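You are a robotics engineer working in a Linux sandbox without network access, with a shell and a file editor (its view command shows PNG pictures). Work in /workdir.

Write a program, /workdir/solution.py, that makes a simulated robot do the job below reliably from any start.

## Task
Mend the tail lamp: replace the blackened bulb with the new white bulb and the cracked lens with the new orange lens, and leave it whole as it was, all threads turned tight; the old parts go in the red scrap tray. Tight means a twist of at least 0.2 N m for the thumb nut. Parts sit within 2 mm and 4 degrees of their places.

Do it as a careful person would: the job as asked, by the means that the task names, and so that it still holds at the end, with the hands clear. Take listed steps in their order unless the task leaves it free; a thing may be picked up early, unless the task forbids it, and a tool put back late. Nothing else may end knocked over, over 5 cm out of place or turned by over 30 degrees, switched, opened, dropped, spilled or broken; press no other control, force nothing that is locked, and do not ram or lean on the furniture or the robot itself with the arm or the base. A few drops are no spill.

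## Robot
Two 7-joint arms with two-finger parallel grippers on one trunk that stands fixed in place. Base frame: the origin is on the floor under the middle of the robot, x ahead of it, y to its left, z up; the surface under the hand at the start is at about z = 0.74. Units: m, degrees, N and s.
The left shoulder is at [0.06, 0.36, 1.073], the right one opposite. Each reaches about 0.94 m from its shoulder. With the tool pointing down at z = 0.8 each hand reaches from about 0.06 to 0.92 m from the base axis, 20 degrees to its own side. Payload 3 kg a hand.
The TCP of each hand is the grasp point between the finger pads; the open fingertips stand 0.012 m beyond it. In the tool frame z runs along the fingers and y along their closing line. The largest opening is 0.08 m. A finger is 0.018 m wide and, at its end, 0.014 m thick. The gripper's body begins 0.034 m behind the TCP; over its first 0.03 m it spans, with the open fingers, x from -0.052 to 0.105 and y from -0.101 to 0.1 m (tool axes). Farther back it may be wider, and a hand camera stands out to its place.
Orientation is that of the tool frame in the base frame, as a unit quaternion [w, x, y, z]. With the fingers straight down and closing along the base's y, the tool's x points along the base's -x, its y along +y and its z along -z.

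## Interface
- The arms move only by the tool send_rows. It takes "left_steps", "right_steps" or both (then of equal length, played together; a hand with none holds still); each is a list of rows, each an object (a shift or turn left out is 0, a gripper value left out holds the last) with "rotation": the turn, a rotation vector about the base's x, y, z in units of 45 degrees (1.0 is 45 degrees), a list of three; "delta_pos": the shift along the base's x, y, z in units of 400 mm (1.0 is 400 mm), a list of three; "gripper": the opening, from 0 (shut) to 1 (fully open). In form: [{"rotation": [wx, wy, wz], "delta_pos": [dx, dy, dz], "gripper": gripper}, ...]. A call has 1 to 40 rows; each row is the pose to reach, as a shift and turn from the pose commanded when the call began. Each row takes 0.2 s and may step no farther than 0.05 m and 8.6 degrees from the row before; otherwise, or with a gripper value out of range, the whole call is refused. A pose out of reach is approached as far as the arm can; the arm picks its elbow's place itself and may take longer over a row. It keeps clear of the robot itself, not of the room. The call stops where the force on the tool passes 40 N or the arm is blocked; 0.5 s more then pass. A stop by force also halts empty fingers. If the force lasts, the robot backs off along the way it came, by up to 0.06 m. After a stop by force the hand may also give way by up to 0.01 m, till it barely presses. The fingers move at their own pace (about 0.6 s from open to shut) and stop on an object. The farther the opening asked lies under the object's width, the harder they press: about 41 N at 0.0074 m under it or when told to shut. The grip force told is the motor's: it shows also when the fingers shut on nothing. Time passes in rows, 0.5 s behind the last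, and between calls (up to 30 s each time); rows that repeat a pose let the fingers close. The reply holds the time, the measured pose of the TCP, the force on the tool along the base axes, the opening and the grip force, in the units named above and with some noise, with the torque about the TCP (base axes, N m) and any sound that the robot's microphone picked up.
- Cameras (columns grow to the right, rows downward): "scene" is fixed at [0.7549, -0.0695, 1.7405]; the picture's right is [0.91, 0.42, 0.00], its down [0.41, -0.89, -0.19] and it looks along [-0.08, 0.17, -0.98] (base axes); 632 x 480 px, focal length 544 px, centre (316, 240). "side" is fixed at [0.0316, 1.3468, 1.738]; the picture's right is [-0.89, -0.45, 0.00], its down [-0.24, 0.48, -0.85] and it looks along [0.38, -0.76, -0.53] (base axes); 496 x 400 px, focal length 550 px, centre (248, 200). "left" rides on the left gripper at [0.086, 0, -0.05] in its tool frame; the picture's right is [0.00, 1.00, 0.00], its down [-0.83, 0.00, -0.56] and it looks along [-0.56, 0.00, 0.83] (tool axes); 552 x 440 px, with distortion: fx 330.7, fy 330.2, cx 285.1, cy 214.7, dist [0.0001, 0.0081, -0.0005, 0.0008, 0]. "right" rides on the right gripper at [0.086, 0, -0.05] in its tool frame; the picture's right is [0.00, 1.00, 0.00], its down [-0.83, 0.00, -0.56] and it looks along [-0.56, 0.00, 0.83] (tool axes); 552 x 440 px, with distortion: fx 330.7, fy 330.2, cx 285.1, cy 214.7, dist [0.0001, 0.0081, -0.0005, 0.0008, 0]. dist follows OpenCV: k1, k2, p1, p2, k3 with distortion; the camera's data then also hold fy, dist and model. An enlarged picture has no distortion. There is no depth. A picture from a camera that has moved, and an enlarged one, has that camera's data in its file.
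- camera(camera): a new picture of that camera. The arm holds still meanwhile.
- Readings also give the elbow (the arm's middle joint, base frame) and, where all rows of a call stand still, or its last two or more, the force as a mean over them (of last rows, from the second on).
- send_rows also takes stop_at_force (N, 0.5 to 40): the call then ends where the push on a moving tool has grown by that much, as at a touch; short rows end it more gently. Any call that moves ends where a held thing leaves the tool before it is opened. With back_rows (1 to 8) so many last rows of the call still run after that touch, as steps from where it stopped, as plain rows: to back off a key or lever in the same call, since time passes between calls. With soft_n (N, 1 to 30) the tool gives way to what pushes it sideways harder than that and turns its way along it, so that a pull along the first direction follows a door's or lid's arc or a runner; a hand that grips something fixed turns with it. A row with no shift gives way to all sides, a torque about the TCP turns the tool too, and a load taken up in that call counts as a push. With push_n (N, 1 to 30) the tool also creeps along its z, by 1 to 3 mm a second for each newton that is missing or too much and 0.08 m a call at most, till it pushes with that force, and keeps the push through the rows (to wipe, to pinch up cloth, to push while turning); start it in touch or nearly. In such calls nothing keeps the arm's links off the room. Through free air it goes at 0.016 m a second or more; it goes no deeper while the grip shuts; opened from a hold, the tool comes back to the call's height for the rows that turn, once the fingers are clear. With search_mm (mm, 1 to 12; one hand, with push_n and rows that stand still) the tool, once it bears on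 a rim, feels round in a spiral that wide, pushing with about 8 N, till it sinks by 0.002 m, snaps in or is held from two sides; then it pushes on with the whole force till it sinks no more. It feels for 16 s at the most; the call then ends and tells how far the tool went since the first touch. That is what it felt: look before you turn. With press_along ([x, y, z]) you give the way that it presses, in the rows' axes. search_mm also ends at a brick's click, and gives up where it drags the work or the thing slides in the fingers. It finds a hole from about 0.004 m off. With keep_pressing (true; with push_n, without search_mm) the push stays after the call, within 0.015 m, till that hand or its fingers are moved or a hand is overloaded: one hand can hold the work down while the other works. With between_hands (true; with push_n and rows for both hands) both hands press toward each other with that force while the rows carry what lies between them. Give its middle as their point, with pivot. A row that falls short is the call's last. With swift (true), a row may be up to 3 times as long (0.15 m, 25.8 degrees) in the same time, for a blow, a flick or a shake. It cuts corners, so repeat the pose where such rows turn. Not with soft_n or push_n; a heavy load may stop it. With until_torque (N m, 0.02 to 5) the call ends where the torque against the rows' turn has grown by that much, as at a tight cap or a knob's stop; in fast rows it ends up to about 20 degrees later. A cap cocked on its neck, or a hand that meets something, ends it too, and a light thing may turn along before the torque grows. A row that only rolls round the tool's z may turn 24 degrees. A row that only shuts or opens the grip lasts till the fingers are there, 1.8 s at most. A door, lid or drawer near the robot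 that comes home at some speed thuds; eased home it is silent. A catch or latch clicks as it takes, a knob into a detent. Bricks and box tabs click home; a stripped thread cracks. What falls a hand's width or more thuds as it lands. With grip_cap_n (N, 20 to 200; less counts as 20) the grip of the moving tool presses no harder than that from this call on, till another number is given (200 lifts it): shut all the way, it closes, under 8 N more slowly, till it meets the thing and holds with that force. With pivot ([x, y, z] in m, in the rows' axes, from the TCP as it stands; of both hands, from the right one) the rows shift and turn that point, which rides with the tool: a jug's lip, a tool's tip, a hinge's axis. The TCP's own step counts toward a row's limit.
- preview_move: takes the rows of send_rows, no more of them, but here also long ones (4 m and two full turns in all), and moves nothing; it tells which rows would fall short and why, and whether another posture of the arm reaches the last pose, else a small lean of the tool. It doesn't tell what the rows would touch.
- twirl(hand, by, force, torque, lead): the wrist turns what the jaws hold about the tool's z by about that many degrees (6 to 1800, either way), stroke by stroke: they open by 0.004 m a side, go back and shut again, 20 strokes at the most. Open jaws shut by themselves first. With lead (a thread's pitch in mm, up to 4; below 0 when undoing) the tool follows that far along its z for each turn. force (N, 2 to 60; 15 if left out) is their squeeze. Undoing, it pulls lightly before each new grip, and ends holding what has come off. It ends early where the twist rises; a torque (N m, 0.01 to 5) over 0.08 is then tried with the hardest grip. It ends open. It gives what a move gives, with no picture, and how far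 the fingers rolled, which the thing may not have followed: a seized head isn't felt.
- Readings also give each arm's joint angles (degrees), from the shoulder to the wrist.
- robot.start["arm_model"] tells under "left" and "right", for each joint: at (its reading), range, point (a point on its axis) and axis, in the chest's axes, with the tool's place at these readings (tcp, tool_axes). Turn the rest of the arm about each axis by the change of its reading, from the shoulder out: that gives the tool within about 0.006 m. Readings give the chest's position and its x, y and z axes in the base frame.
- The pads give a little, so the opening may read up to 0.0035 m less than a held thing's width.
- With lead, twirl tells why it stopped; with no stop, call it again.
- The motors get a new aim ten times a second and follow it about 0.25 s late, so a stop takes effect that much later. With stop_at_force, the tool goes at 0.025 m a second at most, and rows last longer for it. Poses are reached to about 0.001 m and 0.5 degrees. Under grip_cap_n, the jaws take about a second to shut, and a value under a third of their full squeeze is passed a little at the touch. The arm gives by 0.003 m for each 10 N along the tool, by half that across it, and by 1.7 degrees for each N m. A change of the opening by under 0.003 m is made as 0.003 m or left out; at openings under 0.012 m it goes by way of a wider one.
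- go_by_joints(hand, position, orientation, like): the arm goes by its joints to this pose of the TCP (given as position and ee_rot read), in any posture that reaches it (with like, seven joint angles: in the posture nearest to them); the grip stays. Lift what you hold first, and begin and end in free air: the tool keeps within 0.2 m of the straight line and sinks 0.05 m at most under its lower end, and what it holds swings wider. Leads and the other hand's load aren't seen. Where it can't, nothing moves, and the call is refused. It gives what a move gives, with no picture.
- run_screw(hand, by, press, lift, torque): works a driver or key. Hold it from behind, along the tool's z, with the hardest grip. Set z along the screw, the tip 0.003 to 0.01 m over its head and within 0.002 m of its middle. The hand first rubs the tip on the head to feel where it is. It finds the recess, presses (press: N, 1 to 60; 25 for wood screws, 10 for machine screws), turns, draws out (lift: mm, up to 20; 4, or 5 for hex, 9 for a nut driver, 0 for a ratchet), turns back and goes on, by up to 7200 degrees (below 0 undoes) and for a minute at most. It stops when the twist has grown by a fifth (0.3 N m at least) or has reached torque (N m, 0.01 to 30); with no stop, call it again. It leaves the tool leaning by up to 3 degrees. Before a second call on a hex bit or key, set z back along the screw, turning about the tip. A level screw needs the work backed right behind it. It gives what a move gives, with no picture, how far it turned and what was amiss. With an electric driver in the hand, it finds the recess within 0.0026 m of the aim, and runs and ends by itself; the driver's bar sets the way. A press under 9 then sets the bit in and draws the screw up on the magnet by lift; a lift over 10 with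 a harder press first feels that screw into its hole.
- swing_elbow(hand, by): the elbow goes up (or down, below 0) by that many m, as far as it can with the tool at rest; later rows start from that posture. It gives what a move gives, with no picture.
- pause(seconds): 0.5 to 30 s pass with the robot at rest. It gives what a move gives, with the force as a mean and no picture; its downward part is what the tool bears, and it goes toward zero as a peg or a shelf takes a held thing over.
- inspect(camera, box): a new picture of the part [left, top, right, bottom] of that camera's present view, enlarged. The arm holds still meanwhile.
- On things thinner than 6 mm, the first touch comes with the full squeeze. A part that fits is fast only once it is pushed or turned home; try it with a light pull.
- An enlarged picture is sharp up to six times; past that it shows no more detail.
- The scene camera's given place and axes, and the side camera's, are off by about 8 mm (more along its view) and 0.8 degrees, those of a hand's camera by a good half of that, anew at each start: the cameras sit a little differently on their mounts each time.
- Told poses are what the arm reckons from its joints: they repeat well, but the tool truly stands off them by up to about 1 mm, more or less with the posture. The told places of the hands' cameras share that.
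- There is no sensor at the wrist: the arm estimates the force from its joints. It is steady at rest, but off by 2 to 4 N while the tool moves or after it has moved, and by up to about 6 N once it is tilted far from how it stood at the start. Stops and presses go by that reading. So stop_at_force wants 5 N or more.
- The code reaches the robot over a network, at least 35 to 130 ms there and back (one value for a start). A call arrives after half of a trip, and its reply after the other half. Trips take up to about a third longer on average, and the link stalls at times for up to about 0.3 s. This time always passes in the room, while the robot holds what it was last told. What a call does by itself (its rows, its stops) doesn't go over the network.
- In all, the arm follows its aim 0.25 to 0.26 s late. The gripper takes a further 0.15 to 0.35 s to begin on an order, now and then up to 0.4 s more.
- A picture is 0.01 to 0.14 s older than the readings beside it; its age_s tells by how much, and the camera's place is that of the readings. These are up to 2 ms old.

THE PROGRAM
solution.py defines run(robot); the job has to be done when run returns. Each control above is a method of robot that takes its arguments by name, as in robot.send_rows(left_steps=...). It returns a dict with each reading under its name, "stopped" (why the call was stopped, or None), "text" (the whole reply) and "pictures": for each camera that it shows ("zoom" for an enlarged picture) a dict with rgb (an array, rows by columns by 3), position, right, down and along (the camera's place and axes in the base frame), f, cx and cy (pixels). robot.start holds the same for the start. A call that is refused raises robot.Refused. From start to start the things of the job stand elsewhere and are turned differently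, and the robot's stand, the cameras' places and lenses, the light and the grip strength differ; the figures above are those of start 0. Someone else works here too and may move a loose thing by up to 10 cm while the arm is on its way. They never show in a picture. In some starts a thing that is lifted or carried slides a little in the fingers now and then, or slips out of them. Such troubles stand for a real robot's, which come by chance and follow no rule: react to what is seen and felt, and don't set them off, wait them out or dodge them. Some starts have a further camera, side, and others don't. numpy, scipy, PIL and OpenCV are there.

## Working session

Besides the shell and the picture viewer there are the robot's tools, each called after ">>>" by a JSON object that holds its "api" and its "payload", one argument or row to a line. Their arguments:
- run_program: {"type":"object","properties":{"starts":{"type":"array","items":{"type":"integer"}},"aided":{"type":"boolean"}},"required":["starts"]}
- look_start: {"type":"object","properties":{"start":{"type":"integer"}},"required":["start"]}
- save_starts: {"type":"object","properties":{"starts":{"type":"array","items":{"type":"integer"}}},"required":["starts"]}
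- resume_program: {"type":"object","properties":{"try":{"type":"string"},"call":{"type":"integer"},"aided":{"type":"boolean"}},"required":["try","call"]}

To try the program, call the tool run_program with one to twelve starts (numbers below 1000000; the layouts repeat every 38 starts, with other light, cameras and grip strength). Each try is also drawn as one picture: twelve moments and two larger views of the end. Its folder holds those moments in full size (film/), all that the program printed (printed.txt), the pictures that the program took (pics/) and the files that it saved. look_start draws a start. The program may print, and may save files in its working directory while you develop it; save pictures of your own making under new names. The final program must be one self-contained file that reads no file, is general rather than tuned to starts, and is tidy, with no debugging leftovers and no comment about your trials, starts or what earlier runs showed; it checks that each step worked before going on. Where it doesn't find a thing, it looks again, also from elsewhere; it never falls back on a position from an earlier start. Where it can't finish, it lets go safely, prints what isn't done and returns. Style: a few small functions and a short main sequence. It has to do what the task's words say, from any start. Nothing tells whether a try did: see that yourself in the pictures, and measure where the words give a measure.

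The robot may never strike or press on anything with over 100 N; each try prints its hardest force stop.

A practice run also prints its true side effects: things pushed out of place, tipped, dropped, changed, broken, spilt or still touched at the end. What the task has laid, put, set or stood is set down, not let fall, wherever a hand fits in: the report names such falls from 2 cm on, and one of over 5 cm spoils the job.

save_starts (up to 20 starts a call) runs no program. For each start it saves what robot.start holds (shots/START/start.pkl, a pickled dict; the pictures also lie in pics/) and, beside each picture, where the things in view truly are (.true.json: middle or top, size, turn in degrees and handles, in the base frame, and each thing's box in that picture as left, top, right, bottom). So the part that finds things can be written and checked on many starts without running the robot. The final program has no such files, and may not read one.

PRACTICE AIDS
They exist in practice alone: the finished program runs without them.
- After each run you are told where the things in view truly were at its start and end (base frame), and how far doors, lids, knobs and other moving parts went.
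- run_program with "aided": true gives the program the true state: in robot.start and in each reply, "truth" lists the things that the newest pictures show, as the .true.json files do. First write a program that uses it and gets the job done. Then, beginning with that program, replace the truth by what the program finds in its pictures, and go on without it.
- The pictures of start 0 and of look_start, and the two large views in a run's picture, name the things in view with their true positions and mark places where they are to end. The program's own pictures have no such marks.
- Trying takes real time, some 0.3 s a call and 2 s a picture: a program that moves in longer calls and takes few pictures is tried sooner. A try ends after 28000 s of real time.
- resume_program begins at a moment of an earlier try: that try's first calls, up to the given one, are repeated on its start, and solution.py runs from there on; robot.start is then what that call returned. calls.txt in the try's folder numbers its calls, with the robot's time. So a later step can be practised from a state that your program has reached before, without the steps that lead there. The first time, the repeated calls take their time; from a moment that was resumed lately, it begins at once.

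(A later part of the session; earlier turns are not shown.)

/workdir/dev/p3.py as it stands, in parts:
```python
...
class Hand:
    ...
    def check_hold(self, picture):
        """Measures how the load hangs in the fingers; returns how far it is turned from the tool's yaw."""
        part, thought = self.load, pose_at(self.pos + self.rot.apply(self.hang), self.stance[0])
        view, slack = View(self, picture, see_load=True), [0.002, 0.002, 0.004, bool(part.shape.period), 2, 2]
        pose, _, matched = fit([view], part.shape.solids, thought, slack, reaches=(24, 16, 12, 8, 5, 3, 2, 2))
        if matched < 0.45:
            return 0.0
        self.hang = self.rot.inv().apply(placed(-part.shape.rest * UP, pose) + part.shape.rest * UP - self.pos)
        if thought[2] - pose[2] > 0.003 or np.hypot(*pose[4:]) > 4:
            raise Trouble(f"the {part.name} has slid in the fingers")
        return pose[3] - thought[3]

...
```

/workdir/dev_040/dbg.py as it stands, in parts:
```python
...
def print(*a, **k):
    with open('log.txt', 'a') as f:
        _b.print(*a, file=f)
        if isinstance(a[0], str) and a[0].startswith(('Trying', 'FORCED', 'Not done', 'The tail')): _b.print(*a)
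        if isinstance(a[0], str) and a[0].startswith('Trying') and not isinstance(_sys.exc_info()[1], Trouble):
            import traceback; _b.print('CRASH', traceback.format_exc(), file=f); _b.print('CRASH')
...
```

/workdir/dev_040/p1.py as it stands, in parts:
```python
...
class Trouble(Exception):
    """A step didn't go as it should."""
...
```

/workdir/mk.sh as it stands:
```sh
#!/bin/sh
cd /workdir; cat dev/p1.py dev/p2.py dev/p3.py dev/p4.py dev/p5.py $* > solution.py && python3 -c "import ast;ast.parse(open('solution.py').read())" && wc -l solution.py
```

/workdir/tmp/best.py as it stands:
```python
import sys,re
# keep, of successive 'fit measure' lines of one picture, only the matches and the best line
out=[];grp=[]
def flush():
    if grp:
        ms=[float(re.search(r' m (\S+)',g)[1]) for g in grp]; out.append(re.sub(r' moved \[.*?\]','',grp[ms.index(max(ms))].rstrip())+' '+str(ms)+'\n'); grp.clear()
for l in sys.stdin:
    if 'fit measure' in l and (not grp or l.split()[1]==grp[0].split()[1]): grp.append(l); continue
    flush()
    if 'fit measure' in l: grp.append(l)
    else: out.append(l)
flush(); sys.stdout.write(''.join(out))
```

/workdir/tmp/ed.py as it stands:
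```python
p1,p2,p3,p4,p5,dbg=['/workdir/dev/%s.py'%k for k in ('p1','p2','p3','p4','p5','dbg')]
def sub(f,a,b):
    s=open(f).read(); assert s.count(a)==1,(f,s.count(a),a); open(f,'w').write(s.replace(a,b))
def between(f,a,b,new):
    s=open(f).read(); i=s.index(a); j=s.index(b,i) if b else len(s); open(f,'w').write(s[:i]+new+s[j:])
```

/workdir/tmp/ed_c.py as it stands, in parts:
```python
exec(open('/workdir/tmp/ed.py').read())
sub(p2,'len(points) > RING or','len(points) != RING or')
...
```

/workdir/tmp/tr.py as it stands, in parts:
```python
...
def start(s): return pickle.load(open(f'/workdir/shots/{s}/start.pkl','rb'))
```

```bash
cd /workdir; awk '/===== .*fit_bezel/,/===== .*screw_on/' runs/044_start1549/log.txt | python3 tmp/best.py | cut -c1-230 | head -70; echo ------; grep -n -B14 -A3 "refused" runs/044_start1550/log.txt | cut -c1-230; echo -----; grep -n -B12 -A14 "slide all the way" runs/044_start1556/log.txt | cut -c1-230
```

```text
=====  601.3 #298 fit_bezel []
 603.0 #300    fit track lamp [0.5754 0.1305 0.74  ] [-458.3    0.     0. ] m 0.83 moved [0.1 0.  0. ] ('ERR', [1.4, 0.5], 0.766, -98.0, 0) 
 603.0    plan hook_clear [0.7493 0.1302 0.755 ] -433.0 0.0
 603.0    plan reach_for [0.7493 0.1302 0.7538] -433.0 0.0
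 605.3 #302    fit measure bezel [0.7505 0.1303 0.74  ] [106.6   0.    0. ] m 0.98 ('ERR', [0.5, 0.3], 0.745, -73.0, 0) [0.98]
 610.4 #306 l go<lower<reach_for [0.7507 0.1301 0.7565] [-73.3  -0. ] F [-2.1, -1.5, -1.4] Tz -0.16 w 0.0762 j3 0  
 612.8 #308 l grip<clasp<take [0.751  0.1307 0.7536] [-73.6   0.2] F [-1.2, -3.5, -2.0] Tz -0.03 w 0.0568 j3 0  
 613.5 #309 l shift<pick<fetch [0.7506 0.1308 0.7775] [-73.7   0.4] F [-3.4, -3.9, -3.7] Tz -0.22 w 0.0568 j3 1  
 616.1    held bezel true offset [86.6 -0.7 12.9] hang [-0.2 -0.  13.6] yaw -97.0 -98 tilt 2
 616.1 #311    fit check_hold bezel [0.4956 0.1402 0.8151] [-98.8   1.    0.1] m 0.13 moved [ 0.2 -1.8 -1.5] ('ERR', [-11.4, -87.8], 0.818, -97.0, 2) 
 616.1 #311    fit track lamp [0.5773 0.129  0.74  ] [-459.5    0.     0. ] m 0.60 moved [ 2.  -1.5  0. ] ('ERR', [3.3, -1.0], 0.766, -98.0, 0) 
 621.0 #316 l go<offer<fit_bezel [0.5753 0.1304 0.8192] [-98.1   0.2] F [-0.3, -3.0, -2.3] Tz -0.26 w 0.0568 j3 4 stopped in row 2 (left hand): the force on the tool changed by as much 
 626.0 #317 l wriggle<fit_bezel<attempt [0.575  0.1334 0.8176] [-98.5  -0.6] F [-3.2, -3.5, -1.8] Tz -0.04 w 0.0568 j3 4  
 630.9 #318 l wriggle<fit_bezel<attempt [0.5717 0.131  0.8174] [-98.5  -0.7] F [-1.2, -2.3, -0.7] Tz -0.26 w 0.0568 j3 4  
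 635.9 #319 l wriggle<fit_bezel<attempt [0.5756 0.1285 0.8174] [-98.6  -0.6] F [-1.3, -2.4, -2.1] Tz -0.2 w 0.0568 j3 4  
 640.9 #320 l wriggle<fit_bezel<attempt [0.5759 0.1306 0.8174] [-98.5  -0.6] F [-0.8, -1.4, -2.2] Tz -0.25 w 0.0568 j3 4  
 641.9 #321 l shift<touch_down<fit_bezel [0.5757 0.1303 0.817 ] [-98.3  -0.8] F [-2.0, -1.5, -2.7] Tz -0.21 w 0.0568 j3 4 stopped in row 3 (left hand): the force on the tool changed by as much 
 646.9 #322 l wriggle<fit_bezel<attempt [0.5759 0.1325 0.817 ] [-98.3  -0.1] F [-3.0, -2.3, 2.6] Tz -0.09 w 0.0568 j3 5  
 651.9 #323 l wriggle<fit_bezel<attempt [0.5725 0.1306 0.8162] [-98.3  -0.1] F [-1.3, -1.1, 2.9] Tz -0.23 w 0.0568 j3 5  
 656.8 #324 l wriggle<fit_bezel<attempt [0.576  0.1281 0.8161] [-98.4  -0. ] F [1.1, -1.2, 0.8] Tz -0.03 w 0.0568 j3 6  
 661.8 #325 l wriggle<fit_bezel<attempt [0.5751 0.1303 0.8161] [-98.4   0.2] F [-0.6, -4.1, 2.2] Tz -0.1 w 0.0568 j3 6  
 662.9 #326 l shift<touch_down<fit_bezel [0.5747 0.1304 0.8163] [-98.3   0.3] F [-0.3, -3.6, -2.2] Tz -0.08 w 0.0568 j3 6 stopped in row 3 (left hand): the force on the tool changed by as much 
 667.8 #327 l wriggle<fit_bezel<attempt [0.5754 0.1326 0.8159] [-98.3   0.1] F [-4.1, -2.8, 4.2] Tz -0.13 w 0.0568 j3 6  
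 672.8 #328 l wriggle<fit_bezel<attempt [0.5728 0.1309 0.8158] [-98.2   0.1] F [-0.6, -0.8, 3.4] Tz -0.25 w 0.0568 j3 6  
 677.7 #329 l wriggle<fit_bezel<attempt [0.5766 0.1275 0.8161] [-98.2   0.1] F [1.1, -2.0, 3.8] Tz -0.03 w 0.0568 j3 6  
 682.7 #330 l wriggle<fit_bezel<attempt [0.5755 0.1293 0.8159] [-98.3   0.1] F [-0.5, -2.5, 4.2] Tz -0.22 w 0.0568 j3 7  
 683.6 #331 l shift<touch_down<fit_bezel [0.5755 0.1301 0.816 ] [-98.3   0.1] F [-1.1, -2.6, -0.1] Tz -0.21 w 0.0568 j3 7 stopped in row 2 (left hand): the force on the tool changed by as much 
Trying to put the bezel back: the bezel doesn't go down over the studs
 684.4 #332 r grip<let_go<free_hands [ 0.4004 -0.4203  1.0401] [-0.1  0.2] F [-0.6, -0.5, -0.7] Tz 0.08 w 0.0799 j3 -5  
 685.3 #333 l shift<back_off<free_hands [0.5758 0.1311 0.8606] [-98.3   0.1] F [0.1, -2.7, -5.5] Tz 0.01 w 0.0568 j3 8  
 685.3    plan set_down [0.75   0.1302 0.7536] -433.3 0.0
 689.5 #335 l go<set_down<park [0.7501 0.1301 0.7616] [-73.3  -0. ] F [-0.4, 0.1, -0.9] Tz -0.02 w 0.0568 j3 2  
 691.6 #336 l shift<touch_down<feel_for [0.7506 0.13   0.7536] [-73.3  -0.2] F [-0.7, -2.1, -2.2] Tz 0.04 w 0.0568 j3 2 stopped in row 8 (left hand): the force on the tool changed by as much 
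 692.5 #337 l grip<let_go<set_down [0.7498 0.1305 0.754 ] [-73.3   0.4] F [-1.4, -4.0, -0.4] Tz -0.12 w 0.0728 j3 2  
 693.5 #338 l shift<back_off<set_down [0.7497 0.1316 0.7978] [-73.2  -0. ] F [-0.6, -0.9, -0.6] Tz -0.17 w 0.0728 j3 2  
 695.9 #340    fit track lamp [0.5751 0.1305 0.74  ] [-458.3    0.     0. ] m 0.83 moved [-0.2 -0.1  0. ] ('ERR', [0.1, 0.5], 0.766, -98.0, 0) 
 695.9    plan hook_clear [0.7506 0.1299 0.755 ] -433.3 0.0
 695.9    plan reach_for [0.7506 0.1299 0.7538] -433.3 0.0
 698.2 #342    fit measure bezel [0.7257 0.2137 0.74  ] [107.1   0.    0. ] m 0.96 ('ERR', [0.7, 0.7], 0.745, -73.0, 0) [0.61, 0.96]
 698.2    plan reach_for [0.7257 0.2137 0.7538] -72.9 0.0
 699.7 #344    fit measure bezel [0.7259 0.2139 0.74  ] [107.1   0.    0. ] m 0.99 ('ERR', [0.9, 0.9], 0.745, -73.0, 0) [0.99]
 704.7 #348 l go<lower<reach_for [0.7262 0.2139 0.7562] [-72.9   0.2] F [-2.5, -2.9, 0.2] Tz -0.19 w 0.0748 j3 2  
 707.1 #350 l grip<clasp<take [0.7262 0.2138 0.7533] [-72.9   0.1] F [-1.7, -2.3, -0.1] Tz -0.06 w 0.0568 j3 2  
 707.8 #351 l shift<pick<fetch [0.7262 0.2139 0.778 ] [-72.9   0.1] F [0.4, -1.1, -4.7] Tz -0.12 w 0.0568 j3 2  
 710.4    held bezel true offset [-0.2  0.2  7.7] hang [ 0.2 -0.  13.3] yaw -98.0 -98 tilt 0
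 710.4 #353    fit check_hold bezel [0.4966 0.1424 0.8163] [-98.1   0.3  -0.3] m 0.90 moved [ 0.8 -0.1  0.9] ('ERR', [0.6, 0.4], 0.821, -98.0, 0) 
 710.4 #353    fit track lamp [0.5766 0.1291 0.74  ] [-459.    0.    0.] m 0.70 moved [ 1.5 -1.4  0. ] ('ERR', [1.6, -0.9], 0.766, -98.0, 0) 
 714.6 #357 l go<offer<fit_bezel [0.5742 0.1302 0.8098] [-98.2   0.2] F [-1.0, -2.3, -2.7] Tz 0.03 w 0.0568 j3 8  
 719.3 #359 l shift<touch_down<offer [0.5745 0.1308 0.7817] [-98.2   0.1] F [-2.0, -2.5, -1.4] Tz -0.15 w 0.0568 j3 7 stopped in row 17 (left hand): the force on the tool changed by as muc 
 720.5 #360 l grip<let_go<release [0.5746 0.1307 0.7818] [-98.2   0.1] F [-2.2, -2.4, 0.9] Tz -0.14 w 0.0728 j3 7  
 721.4 #361 l shift<back_off<release [0.5736 0.1304 0.8264] [-98.2  -0.4] F [-0.4, -1.4, -0.1] Tz -0.08 w 0.0728 j3 9  
=====  721.4 #361 screw_on ['thumb nut']
------
171- 617.2    plan set_down [0.78   0.2649 0.7582] -100.5 0
172- 621.6 #259 l go<set_down<park [0.7793 0.2645 0.7657] [-100.3    0.2] F [-0.4, -0.6, -1.0] Tz -0.01 w 0.0238 j3 10  
173- 623.4 #260 l shift<touch_down<feel_for [0.7799 0.2645 0.7585] [-100.3    0.1] F [-1.5, -0.6, -0.5] Tz 0.03 w 0.0235 j3 10 stopped in row 6 (left hand): the force on the tool changed by as much 
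174- 624.6 #261 l grip<let_go<set_down [0.7799 0.2645 0.7585] [-100.3    0.1] F [-1.4, -0.5, -0.5] Tz 0.03 w 0.0396 j3 9  
175- 625.7 #262 l shift<back_off<set_down [0.7794 0.2639 0.8036] [-100.3    0.1] F [-1.8, -0.7, -2.4] Tz -0.05 w 0.0396 j3 10  
176- 625.7    plan reach_for [0.7799 0.2646 0.759 ] 79.5 25.0
177- 631.9 #265    fit measure new bulb [0.7801 0.2497 0.771 ] [0. 0. 0.] m 0.32 moved [ 1.6 -2.9  0. ] ('ERR', [-1.9, -25.3], 0.751, 22.0, 80) 
178- 631.9 #265    fit measure new bulb [0.7804 0.2652 0.753 ] [79.4  0.   0. ] m 0.87 moved [ 0.5 -3.9  0. ] ('ERR', [-1.6, -9.8], 0.751, 22.0, 80) 
179- 634.6 #266 l go<lower<reach_for [0.7803 0.2657 0.7616] [79.3 25. ] F [0.0, -0.6, -1.1] Tz -0.15 w 0.0427 j3 -33  
180- 637.1 #268 l grip<clasp<take [0.7806 0.2643 0.7586] [79.2 24.9] F [0.0, -0.4, -1.9] Tz -0.26 w 0.0238 j3 -33  
181- 638.0 #269 l shift<pick<fetch [0.7798 0.2651 0.7831] [79.2 24.9] F [-0.6, -0.5, -1.6] Tz -0.2 w 0.0238 j3 -34  
182- 638.0    plan set_down [0.7786 0.2598 0.7728] -105 -55.0
183- 642.3 #270 l travel<set_down<park [0.7776 0.262  0.8214] [-33.  -23.9] F [-0.7, -0.4, -1.3] Tz -0.03 w 0.0238 j3 -5  ['left hand out of reach, approached as far as the arm can: row 18 (row 18: the arm is stretched; short by 0
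184- 644.2 #271 l go<set_down<park [0.7767 0.2616 0.8214] [-68.4 -38.5] F [-1.2, 0.9, -1.0] Tz -0.19 w 0.0238 j3 -19  
185:Trying to fit the new bulb: a move was refused: row 1 steps farther than a row can; nothing moved
186- 645.1 #273 r grip<let_go<free_hands [ 0.4001 -0.4205  1.0404] [ 0. -0.] F [-0.2, -0.2, -0.4] Tz -0.03 w 0.0801 j3 -5  
187- 646.5 #274 l shift<back_off<free_hands [0.7773 0.2491 0.8615] [-68.5 -38.4] F [0.1, 0.8, -1.4] Tz -0.2 w 0.0238 j3 -16  
188- 646.5    plan set_down [0.7762 0.2462 0.7728] -135 -55.0
-----
26-  80.9 #47 l shift<touch_down<feel_for [0.6898 0.1604 0.7597] [-181.8    0.3] F [-0.6, 0.2, 0.0] Tz 0.06 w 0.0241 j3 28 stopped in row 6 (left hand): the force on the tool changed by as much 
27-  82.1 #48 l grip<let_go<set_down [0.6898 0.1604 0.7597] [-181.8    0.3] F [-0.6, 0.4, 0.0] Tz 0.07 w 0.04 j3 28  
28-  83.0 #49 l shift<back_off<set_down [0.6897 0.16   0.8045] [-181.8    0.2] F [0.5, -0.3, -0.6] Tz 0.02 w 0.04 j3 30  
29-  86.1 #51    fit track lamp [0.5487 0.2982 0.74  ] [265.8   0.    0. ] m 0.83 moved [0.1 0.  0. ] ('ERR', [1.7, 0.2], 0.766, -94.0, 0) 
30-  86.1    plan slide_lamp [0.5487 0.2982 0.7715] 265.8 0.0
31-  87.6 #53    fit track lamp [0.5483 0.2977 0.74  ] [265.9   0.    0. ] m 0.94 moved [-0.5 -0.4  0. ] ('ERR', [1.3, -0.3], 0.766, -94.0, 0) 
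32-  90.7 #54 l go<lower<slide_lamp [0.5485 0.2979 0.774 ] [-94.3  -0.1] F [-1.8, -0.7, 0.9] Tz 0.15 w 0.0799 j3 15  
33-  93.1 #56 l grip<clasp<slide_lamp [0.5478 0.2978 0.7715] [-93.9  -0.1] F [-6.8, -1.7, 2.9] Tz -0.04 w 0.0641 j3 15  
34-  96.8 #57 l go<slide_lamp<draw_lamp_near [0.5493 0.2319 0.7713] [-91.9  -0.3] F [-2.0, -4.1, 1.2] Tz 0.26 w 0.0641 j3 15 stopped in row 15 (left hand): the force on the tool changed by as muc 
35-  98.8 #58 l grip<let_go<slide_lamp [0.5491 0.232  0.7713] [-92.1  -0.3] F [-1.1, 0.6, 0.7] Tz 0.08 w 0.0799 j3 15  
36-  99.8 #59 l shift<back_off<slide_lamp [0.5485 0.2335 0.8314] [-92.1  -0.3] F [0.1, -0.9, 0.2] Tz 0.06 w 0.0799 j3 21  
37- 101.2 #61    fit track lamp [0.5503 0.2326 0.74  ] [-452.2    0.     0. ] m 0.82 moved [1.  0.7 0. ] ('ERR', [1.3, 0.6], 0.766, -92.0, 0) 
38:Trying to bring the lamp within reach: the lamp didn't slide all the way
39- 102.1 #62 r grip<let_go<free_hands [ 0.3999 -0.4199  1.04  ] [-0.2  0.2] F [0.6, 1.7, -1.0] Tz 0.1 w 0.0799 j3 -5  
40- 102.9 #63 l grip<let_go<free_hands [0.5516 0.2866 0.9199] [-91.6   0.4] F [0.6, -0.8, 0.3] Tz -0.09 w 0.0799 j3 24  
41-   work pose [   0.5503    0.2326    0.74   -452.1578    0.        0.    ] -> [   0.5503    0.1576    0.74   -452.1578    0.        0.    ]
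42- 103.8 #65    fit track lamp [0.5502 0.2327 0.74  ] [-452.2    0.     0. ] m 0.84 moved [-0.  0.  0.] ('ERR', [1.2, 0.7], 0.766, -92.0, 0) 
43- 103.8    plan slide_lamp [0.5502 0.2327 0.7715] -452.2 0.0
44- 105.4 #67    fit track lamp [0.5498 0.2324 0.74  ] [-452.1    0.     0. ] m 0.90 moved [-0.4 -0.2  0. ] ('ERR', [0.8, 0.4], 0.766, -92.0, 0) 
45- 110.8 #71 l go<lower<slide_lamp [0.5504 0.2322 0.7731] [-92.3  -0.3] F [0.9, 0.9, -1.0] Tz 0.07 w 0.0799 j3 16  
46- 113.3 #73 l grip<clasp<slide_lamp [0.5494 0.2325 0.7709] [-92.3   0.1] F [1.4, -0.5, -0.6] Tz -0.03 w 0.0641 j3 16  
47- 116.9 #74 l go<slide_lamp<draw_lamp_near [0.5504 0.1598 0.7709] [-92.3  -0.1] F [-2.0, 5.2, 0.7] Tz -0.23 w 0.0641 j3 16  
48- 118.9 #75 l grip<let_go<slide_lamp [0.5504 0.1597 0.771 ] [-92.1  -0.1] F [-1.1, 0.0, 0.5] Tz 0.01 w 0.0799 j3 16  
49- 119.9 #76 l shift<back_off<slide_lamp [0.5502 0.1577 0.832 ] [-92.1  -0.1] F [-0.1, 0.0, -0.2] Tz 0.14 w 0.0799 j3 21  
50- 121.3 #78    fit track lamp [0.5513 0.1601 0.74  ] [-92.2   0.    0. ] m 0.83 moved [0.9 0.3 0. ] ('ERR', [1.3, 0.1], 0.766, -92.0, 0) 
51-=====  121.3 #78 unscrew ['thumb nut']
52- 122.3 #80    fit track lamp [0.5513 0.1601 0.74  ] [-92.2   0.    0. ] m 0.85 moved [ 0. -0.  0.] ('ERR', [1.3, 0.1], 0.766, -92.0, 0) 
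```

```bash
cd /workdir; ls runs/044_start1521 | head -40; sed -n 286,295p runs/044_start1521/calls.txt | cut -c1-400; cat runs/044_start1521/printed.txt | cut -c1-300; grep -l "passed its limit" runs/0[34]*/log.txt runs/04*/printed.txt | head -20
```

```text
calls.txt
film
film.png
heights.png
log.pkl
log.txt
pics
printed.txt
solution.py
state_00_0.pkl
state_01_34.pkl
state_02_49.pkl
state_03_81.pkl
state_04_113.pkl
state_05_130.pkl
state_06_154.pkl
state_07_181.pkl
state_08_202.pkl
state_09_262.pkl
state_10_322.pkl
state_11_387.pkl
state_12_466.pkl
state_13_534.pkl
state_14_549.pkl
286 601.0 s send_rows
287 601.8 s send_rows
288 602.5 s send_rows
289 603.3 s send_rows
290 605.9 s send_rows
291 606.7 s send_rows
292 608.3 s send_rows
293 609.4 s send_rows
294 610.4 s send_rows
295 612.1 s send_rows
Trying to fit the new lens: the left hand was stopped: stopped in row 2 (left hand): the force on the tool passed its limit at 40 N (the readings are from after the stop); the commanded pose is now the measured one
Trying to put the bezel back: the bezel doesn't go down over the studs
The tail lamp is mended.
runs/034_start3/log.txt
runs/044_start1521/log.txt
runs/044_start1521/printed.txt
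```

```bash
cd /workdir; cat runs/03[6-9]*/log.txt runs/04*/log.txt 2>/dev/null | grep "fit check_hold" | python3 -c "
import sys,re,collections
d=collections.defaultdict(list)
for l in sys.stdin:
    m=re.search(r'check_hold (.*?) \[.*? m (\d\.\d+)',l)
    d[m.group(1)].append(float(m.group(2)))
for k,v in d.items(): print(k,len(v),sorted(v)[:16])
"
```

```text
thumb nut 73 [0.66, 0.68, 0.7, 0.7, 0.71, 0.71, 0.71, 0.72, 0.72, 0.72, 0.72, 0.72, 0.73, 0.74, 0.74, 0.75]
bezel 42 [0.13, 0.74, 0.75, 0.78, 0.81, 0.83, 0.84, 0.84, 0.84, 0.85, 0.85, 0.85, 0.85, 0.86, 0.86, 0.88]
new bulb 37 [0.41, 0.52, 0.54, 0.57, 0.6, 0.63, 0.63, 0.64, 0.67, 0.68, 0.75, 0.75, 0.76, 0.76, 0.78, 0.79]
new lens 35 [0.83, 0.84, 0.84, 0.85, 0.85, 0.86, 0.86, 0.86, 0.86, 0.86, 0.86, 0.87, 0.87, 0.87, 0.87, 0.87]
```

```bash
cd /workdir; grep -B5 -A3 "passed its limit" runs/034_start3/log.txt | cut -c1-260; cp solution.py tmp/solution_debug_044.py; cat > solution.py <<'EOF'
def run(robot):
    print(robot.start["text"][:900])
    r = robot.pause(seconds=0.5)
    print(r["text"][:900])
    rows = [{"delta_pos": [0, 0, z / 0.4]} for z in (0.015, 0.03)]
    r = robot.send_rows(left_steps=rows)
    print(r["text"][:1200])
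EOF
```

```text
 931.1 #394 l grip<let_go<free_hands [0.4748 0.1801 0.7914] [-64.9   0.4] F [-1.7, -1.2, -2.0] Tz -0.02 w 0.041 j3 11  
 932.0 #395 l shift<back_off<free_hands [0.4738 0.1806 0.8342] [-64.9   0.3] F [-1.5, -0.4, 0.0] Tz -0.2 w 0.041 j3 18  
SEARCHED new bulb (np.float64(0.7681159420289855), array([  0.4739,   0.1746,   0.7772, 294.952 ,  -0.6   ,  -0.4798])) seat [0.492  0.1827 0.777 ] true [0.482, 0.177, 0.773] -57.0 58
 937.4    plan reach_for [0.4739 0.1746 0.7832] 295.0 0.0
 944.0 #401 l go<lower [0.4743 0.1741 0.7862] [-64.8  -0.4] F [-1.5, -1.4, 2.8] Tz 0.01 w 0.0413 j3 20  
 946.5 #403 l grip<clasp<take [0.4774 0.1741 0.7907] [-65.3   0.5] F [-3.9, -1.1, 8.0] Tz -0.22 w 0.0259 j3 20 stopped in row 1 (left hand): the force on the tool passed its limit a 
Trying to fit the new bulb: the left hand was stopped: stopped in row 1 (left hand): the force on the tool passed its limit at 71 N (the readings are from after the stop); the commanded pose is now the measured one
 947.2 #404 r grip<let_go<free_hands [ 0.3997 -0.4197  1.0398] [ 0.1 -0.2] F [-0.7, 0.0, 1.3] Tz 0.03 w 0.0799 j3 -3  
 948.9 #405 l grip<let_go<free_hands [0.4776 0.1737 0.7907] [-65.3   0.5] F [-1.5, -1.5, -0.7] Tz -0.19 w 0.0416 j3 21  
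 949.8 #406 l shift<back_off<free_hands [0.4765 0.1755 0.8324] [-65.2   0.5] F [-2.5, -1.6, -0.5] Tz -0.15 w 0.0416 j3 28  
SEARCHED new bulb (np.float64(0.7971014492753623), array([  0.4752,   0.1748,   0.7771, 294.952 ,   0.3272,  -1.5526])) seat [0.492  0.1827 0.777 ] true [0.483, 0.178, 0.773] -57.0 58
 955.5    plan reach_for [0.4752 0.1748 0.7831] 295.0 0.0
 963.8 #415 l go<lower [0.4755 0.1754 0.7863] [-64.8  -0. ] F [-1.0, 0.4, 1.6] Tz -0.12 w 0.041 j3 30  
 970.2 #417 l grip<clasp<take [0.4779 0.1754 0.7869] [-64.8   0. ] F [2.2, 4.0, 11.7] Tz -0.11 w 0.0294 j3 29  
 971.0 #418 l shift<pick<retrieve [0.478  0.1746 0.7907] [-65.3   0. ] F [-3.3, -0.5, 8.1] Tz 0.08 w 0.0262 j3 30 stopped in row 2 (left hand): the force on the tool passed its limit a 
Trying to fit the new bulb: the new bulb doesn't come off
 971.8 #419 r grip<let_go<free_hands [ 0.3996 -0.4198  1.0398] [ 0.1 -0.2] F [-0.3, -0.7, 0.3] Tz 0.0 w 0.0799 j3 -3  
 973.2 #420 l grip<let_go<free_hands [0.4774 0.1741 0.7903] [-65.2  -0.1] F [0.4, 0.0, -0.6] Tz -0.03 w 0.0421 j3 30  
--
1029.3 #450 l grip<let_go<free_hands [0.4775 0.175  0.7939] [-64.9   0.2] F [-1.9, -1.0, -0.7] Tz -0.07 w 0.0389 j3 9  
1030.3 #451 l shift<back_off<free_hands [0.477  0.1763 0.8358] [-64.8   0.2] F [-1.0, -0.7, -0.8] Tz -0.1 w 0.0389 j3 12  
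SEARCHED new bulb (np.float64(0.782608695652174), array([  0.4768,   0.1755,   0.7774, 294.952 ,  -0.1165,  -1.486 ])) seat [0.492  0.1827 0.777 ] true [0.485, 0.178, 0.773] -57.0 58
1036.1    plan reach_for [0.4768 0.1755 0.7834] 295.0 0.0
1044.5 #460 l go<lower [0.4766 0.1758 0.7867] [-65.2  -0.1] F [-1.0, -1.0, 1.4] Tz 0.04 w 0.041 j3 14  
1046.5 #462 l grip<clasp<take [0.4787 0.1763 0.7877] [-65.1  -0.1] F [-4.4, -2.2, 3.1] Tz 0.05 w 0.03 j3 15 stopped in row 1 (left hand): the force on the tool passed its limit a 
Trying to fit the new bulb: the left hand was stopped: stopped in row 1 (left hand): the force on the tool passed its limit at 40 N (the readings are from after the stop); the commanded pose is now the measured one
===== 1046.5 #462 clear_hands []
1047.8 #463 r grip<let_go<free_hands [ 0.4001 -0.4195  1.0397] [ 0.1 -0.2] F [0.9, -0.3, 1.6] Tz 0.03 w 0.0799 j3 -3  
1048.9 #464 l grip<let_go<free_hands [0.479  0.1765 0.7862] [-65.1  -0.1] F [-1.7, -1.0, -0.5] Tz 0.11 w 0.0491 j3 15  
```

View /workdir/runs/044_start1521/film.png

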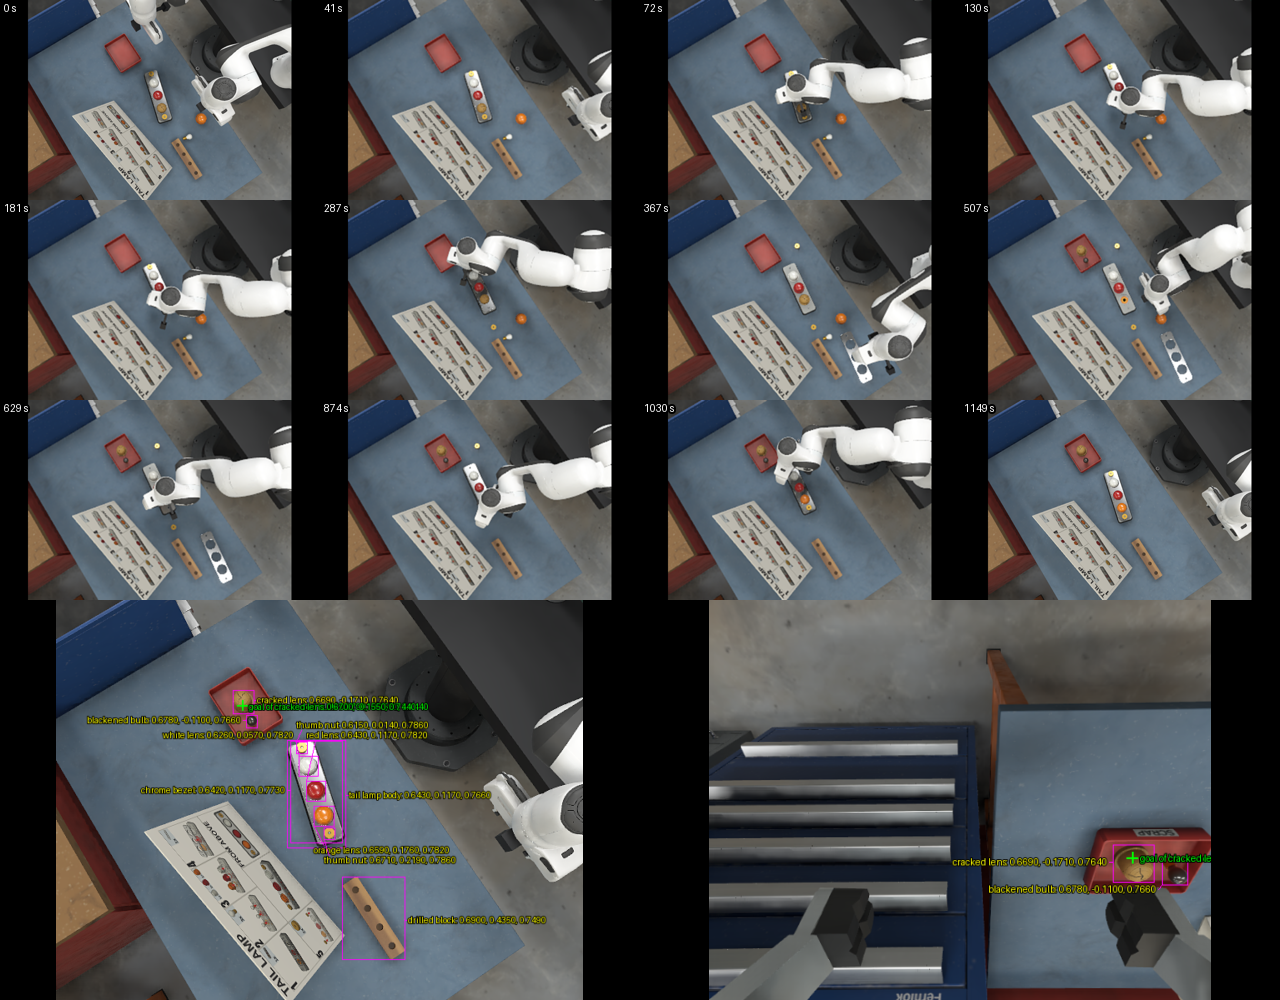

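>>> {"api": "resume_program", "payload": {
  "try": "044_start1521",
  "call": 290,
  "aided": true
}}

```text
start 1521: the program ran to its end; ended at 608 s after 2 calls; force stops 0; side effects: none; picture: runs/045_start1521/film.png
truly, at the start (base frame, m): tail lamp body middle [0.643, 0.118, 0.766], turned -106.0 degrees; orange lens middle [0.529, 0.319, 0.76], turned 11.0 degrees; red lens middle [0.643, 0.118, 0.782], turned -106.0 degrees; white lens middle [0.626, 0.058, 0.782], turned -106.0 degrees; chrome bezel middle [0.643, 0.118, 0.773], turned -106.0 degrees; white bulb middle [0.632, 0.356, 0.751], turned -73.0 degrees; thumb nut middle [0.672, 0.22, 0.786], turned -106.0 degrees; thumb nut middle [0.614, 0.016, 0.786], turned -106.0 degrees; cracked lens middle [0.66, 0.177, 0.782], turned -106.0 degrees; red scrap tray inside top [0.67, -0.155, 0.744], turned -90.0 degrees; red scrap tray middle [0.67, -0.155, 0.755], turned -90.0 degrees; drilled block middle [0.69, 0.435, 0.749], turned -90.0 degrees; tail lamp leaflet middle [0.894, 0.24, 0.873], turned -81.0 degrees
truly, at the end (base frame, m): tail lamp body middle [0.618, 0.089, 0.766], turned -99.0 degrees; orange lens middle [0.627, 0.151, 0.782], turned 11.0 degrees; red lens middle [0.618, 0.088, 0.782], turned -99.0 degrees; white lens middle [0.609, 0.027, 0.782], turned -99.0 degrees; chrome bezel middle [0.57, 0.503, 0.745], turned -99.0 degrees; white bulb middle [0.627, 0.15, 0.768], turned 128.0 degrees; thumb nut middle [0.661, 0.281, 0.747], turned 175.0 degrees; thumb nut middle [0.51, -0.096, 0.747], turned -166.0 degrees; blackened bulb middle [0.678, -0.11, 0.766], turned -111.0 degrees; cracked lens middle [0.669, -0.171, 0.764], turned 0.0 degrees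; red scrap tray inside top [0.67, -0.155, 0.744], turned -90.0 degrees; tail lamp leaflet middle [0.894, 0.24, 0.873], turned -81.0 degrees; drilled block middle [0.69, 0.435, 0.749], turned -90.0 degrees; red scrap tray middle [0.67, -0.155, 0.755], turned -90.0 degrees
time: 605.9
left_position: [0.6288, 0.1503, 0.8152]
left_ee_rot: [0.001, 0.757, 0.653, -0.001]
left_force: [1.6, 0.7, 2.0]
left_ft_torque: [0.08, 0.18, 0.07]
left_gripper_width: 0.0
left_grip_force: 22.8
left_joint angles: [-1.0, 34.4, 21.2, 113.8, -20.3, 35.3, -64.9]
left_elbow: [0.302, 0.3342, 1.2901]
right_position: [0.399, -0.4197, 1.0392]
right_ee_rot: [-0.002, 0.002, 1.0, 0.001]
right_force: [-0.7, -0.5, 0.0]
right_ft_torque: [0.24, -0.08, 0.19]
right_gripper_width: 0.0798
right_grip_force: 0.1
right_joint angles: [4.7, -35.8, -14.4, 156.5, -9.7, 59.0, -1.8]
right_elbow: [-0.058, -0.3903, 1.376]
left joints allow a turn about the tool's z of: [170.0, -230.0]
chest position: [0.0, -0.0, 1.073]
chest axes: [[1.0, 0.0, 0.0], [0.0, 1.0, 0.0], [0.0, 0.0, 1.0]]
stopped in row 10 (left hand): the force on the tool changed by as much as was asked; the commanded pose now lies on the row's l
time: 607.0
left_position: [0.629, 0.1503, 0.8153]
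left_ee_rot: [0.001, 0.757, 0.653, -0.001]
left_force: [1.5, 0.8, 1.4]
left_mean force: [1.42, 0.71, 1.91]
left_ft_torque: [0.05, 0.2, 0.09]
left_gripper_width: 0.0
left_grip_force: 22.3
left_joint angles: [-1.0, 34.4, 21.2, 113.8, -20.3, 35.3, -64.9]
left_elbow: [0.302, 0.3342, 1.2901]
right_position: [0.399, -0.4197, 1.0392]
right_ee_rot: [-0.002, 0.002, 1.0, 0.001]
right_force: [-0.8, -0.5, -0.1]
right_mean force: [-0.8, -0.49, -0.11]
right_ft_torque: [0.24, -0.09, 0.19]
right_gripper_width: 0.0798
right_grip_force: 0.0
right_joint angles: [4.7, -35.8, -14.4, 156.5, -9.7, 59.0, -1.8]
right_elbow: [-0.058, -0.3903, 1.376]
chest position: [0.0, -0.0, 1.073]
chest axes: [[1.0, 0.0, 0.0], [0.0, 1.0, 0.0], [0.0, 0.0, 1.0]]
time: 607.9
left_position: [0.6282, 0.1509, 0.8448]
left_ee_rot: [0.002, 0.757, 0.653, -0.002]
left_force: [1.9, 0.7, -0.3]
left_ft_torque: [0.18, 0.2, -0.14]
left_gripper_width: 0.0
left_grip_force: 22.4
left_joint angles: [-2.3, 30.8, 22.8, 114.6, -18.4, 38.0, -66.1]
left_elbow: [0.2879, 0.3368, 1.306]
right_position: [0.3991, -0.4197, 1.0391]
right_ee_rot: [-0.002, 0.002, 1.0, 0.001]
right_force: [-0.3, -0.9, 0.2]
right_ft_torque: [0.28, -0.03, 0.19]
right_gripper_width: 0.0798
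right_grip_force: 0.1
right_joint angles: [4.7, -35.8, -14.4, 156.5, -9.7, 59.0, -1.8]
right_elbow: [-0.058, -0.3903, 1.376]
left joints allow a turn about the tool's z of: [160.0, -230.0]
chest position: [0.0001, -0.0, 1.073]
chest axes: [[1.0, 0.0, -0.0001], [0.0, 1.0, 0.0], [0.0001, 0.0, 1.0]]
```

```bash
cd /workdir; cat > solution.py <<'EOF'
def run(robot):
    print(robot.start["stopped"])
    rows = [{"delta_pos": [0, 0, z / 0.4], "rotation": [0, 0, 0]} for z in (0.015, 0.03)]
    r = robot.send_rows(left_steps=rows)
    print(r["left_position"], r["left_force"], r["stopped"])
EOF
```

```text
(no output)
```

>>> {"api": "resume_program", "payload": {
  "try": "044_start1521",
  "call": 290
}}

```text
start 1521: the program ran to its end; ended at 607 s after 1 calls; force stops 0; side effects: none; picture: runs/046_start1521/film.png
truly, at the start (base frame, m): tail lamp body middle [0.643, 0.118, 0.766], turned -106.0 degrees; orange lens middle [0.529, 0.319, 0.76], turned 11.0 degrees; red lens middle [0.643, 0.118, 0.782], turned -106.0 degrees; white lens middle [0.626, 0.058, 0.782], turned -106.0 degrees; chrome bezel middle [0.643, 0.118, 0.773], turned -106.0 degrees; white bulb middle [0.632, 0.356, 0.751], turned -73.0 degrees; thumb nut middle [0.672, 0.22, 0.786], turned -106.0 degrees; thumb nut middle [0.614, 0.016, 0.786], turned -106.0 degrees; cracked lens middle [0.66, 0.177, 0.782], turned -106.0 degrees; red scrap tray inside top [0.67, -0.155, 0.744], turned -90.0 degrees; red scrap tray middle [0.67, -0.155, 0.755], turned -90.0 degrees; drilled block middle [0.69, 0.435, 0.749], turned -90.0 degrees; tail lamp leaflet middle [0.894, 0.24, 0.873], turned -81.0 degrees
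truly, at the end (base frame, m): tail lamp body middle [0.618, 0.089, 0.766], turned -99.0 degrees; orange lens middle [0.627, 0.151, 0.782], turned 11.0 degrees; red lens middle [0.618, 0.088, 0.782], turned -99.0 degrees; white lens middle [0.609, 0.027, 0.782], turned -99.0 degrees; chrome bezel middle [0.57, 0.503, 0.745], turned -99.0 degrees; thumb nut middle [0.661, 0.281, 0.747], turned 175.0 degrees; thumb nut middle [0.51, -0.096, 0.747], turned -166.0 degrees; blackened bulb middle [0.678, -0.11, 0.766], turned -111.0 degrees; cracked lens middle [0.669, -0.171, 0.764], turned 0.0 degrees; red scrap tray inside top [0.67, -0.155, 0.744], turned -90.0 degrees; tail lamp leaflet middle [0.894, 0.24, 0.873], turned -81.0 degrees; drilled block middle [0.69, 0.435, 0.749], turned -90.0 degrees; red scrap tray middle [0.67, -0.155, 0.755], turned -90.0 degrees
stopped in row 10 (left hand): the force on the tool changed by as much as was asked; the commanded pose now lies on the row's line, as far along as the tool got
[0.6283, 0.1509, 0.8447] [1.4, 1.6, -0.1] None
```

```bash
cd /workdir; python3 - <<'EOF'
exec(open('/workdir/tmp/ed.py').read())
sub(p3, '''        if matched < 0.45:
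            return 0.0
''', '''        if matched < part.shape.sure - 0.3:
            raise Trouble(f"the {part.name} isn't held by its middle")
        if matched < 0.45:
            return 0.0
''')
EOF
./mk.sh dev/dbg.py
```

```text
1613 solution.py
```

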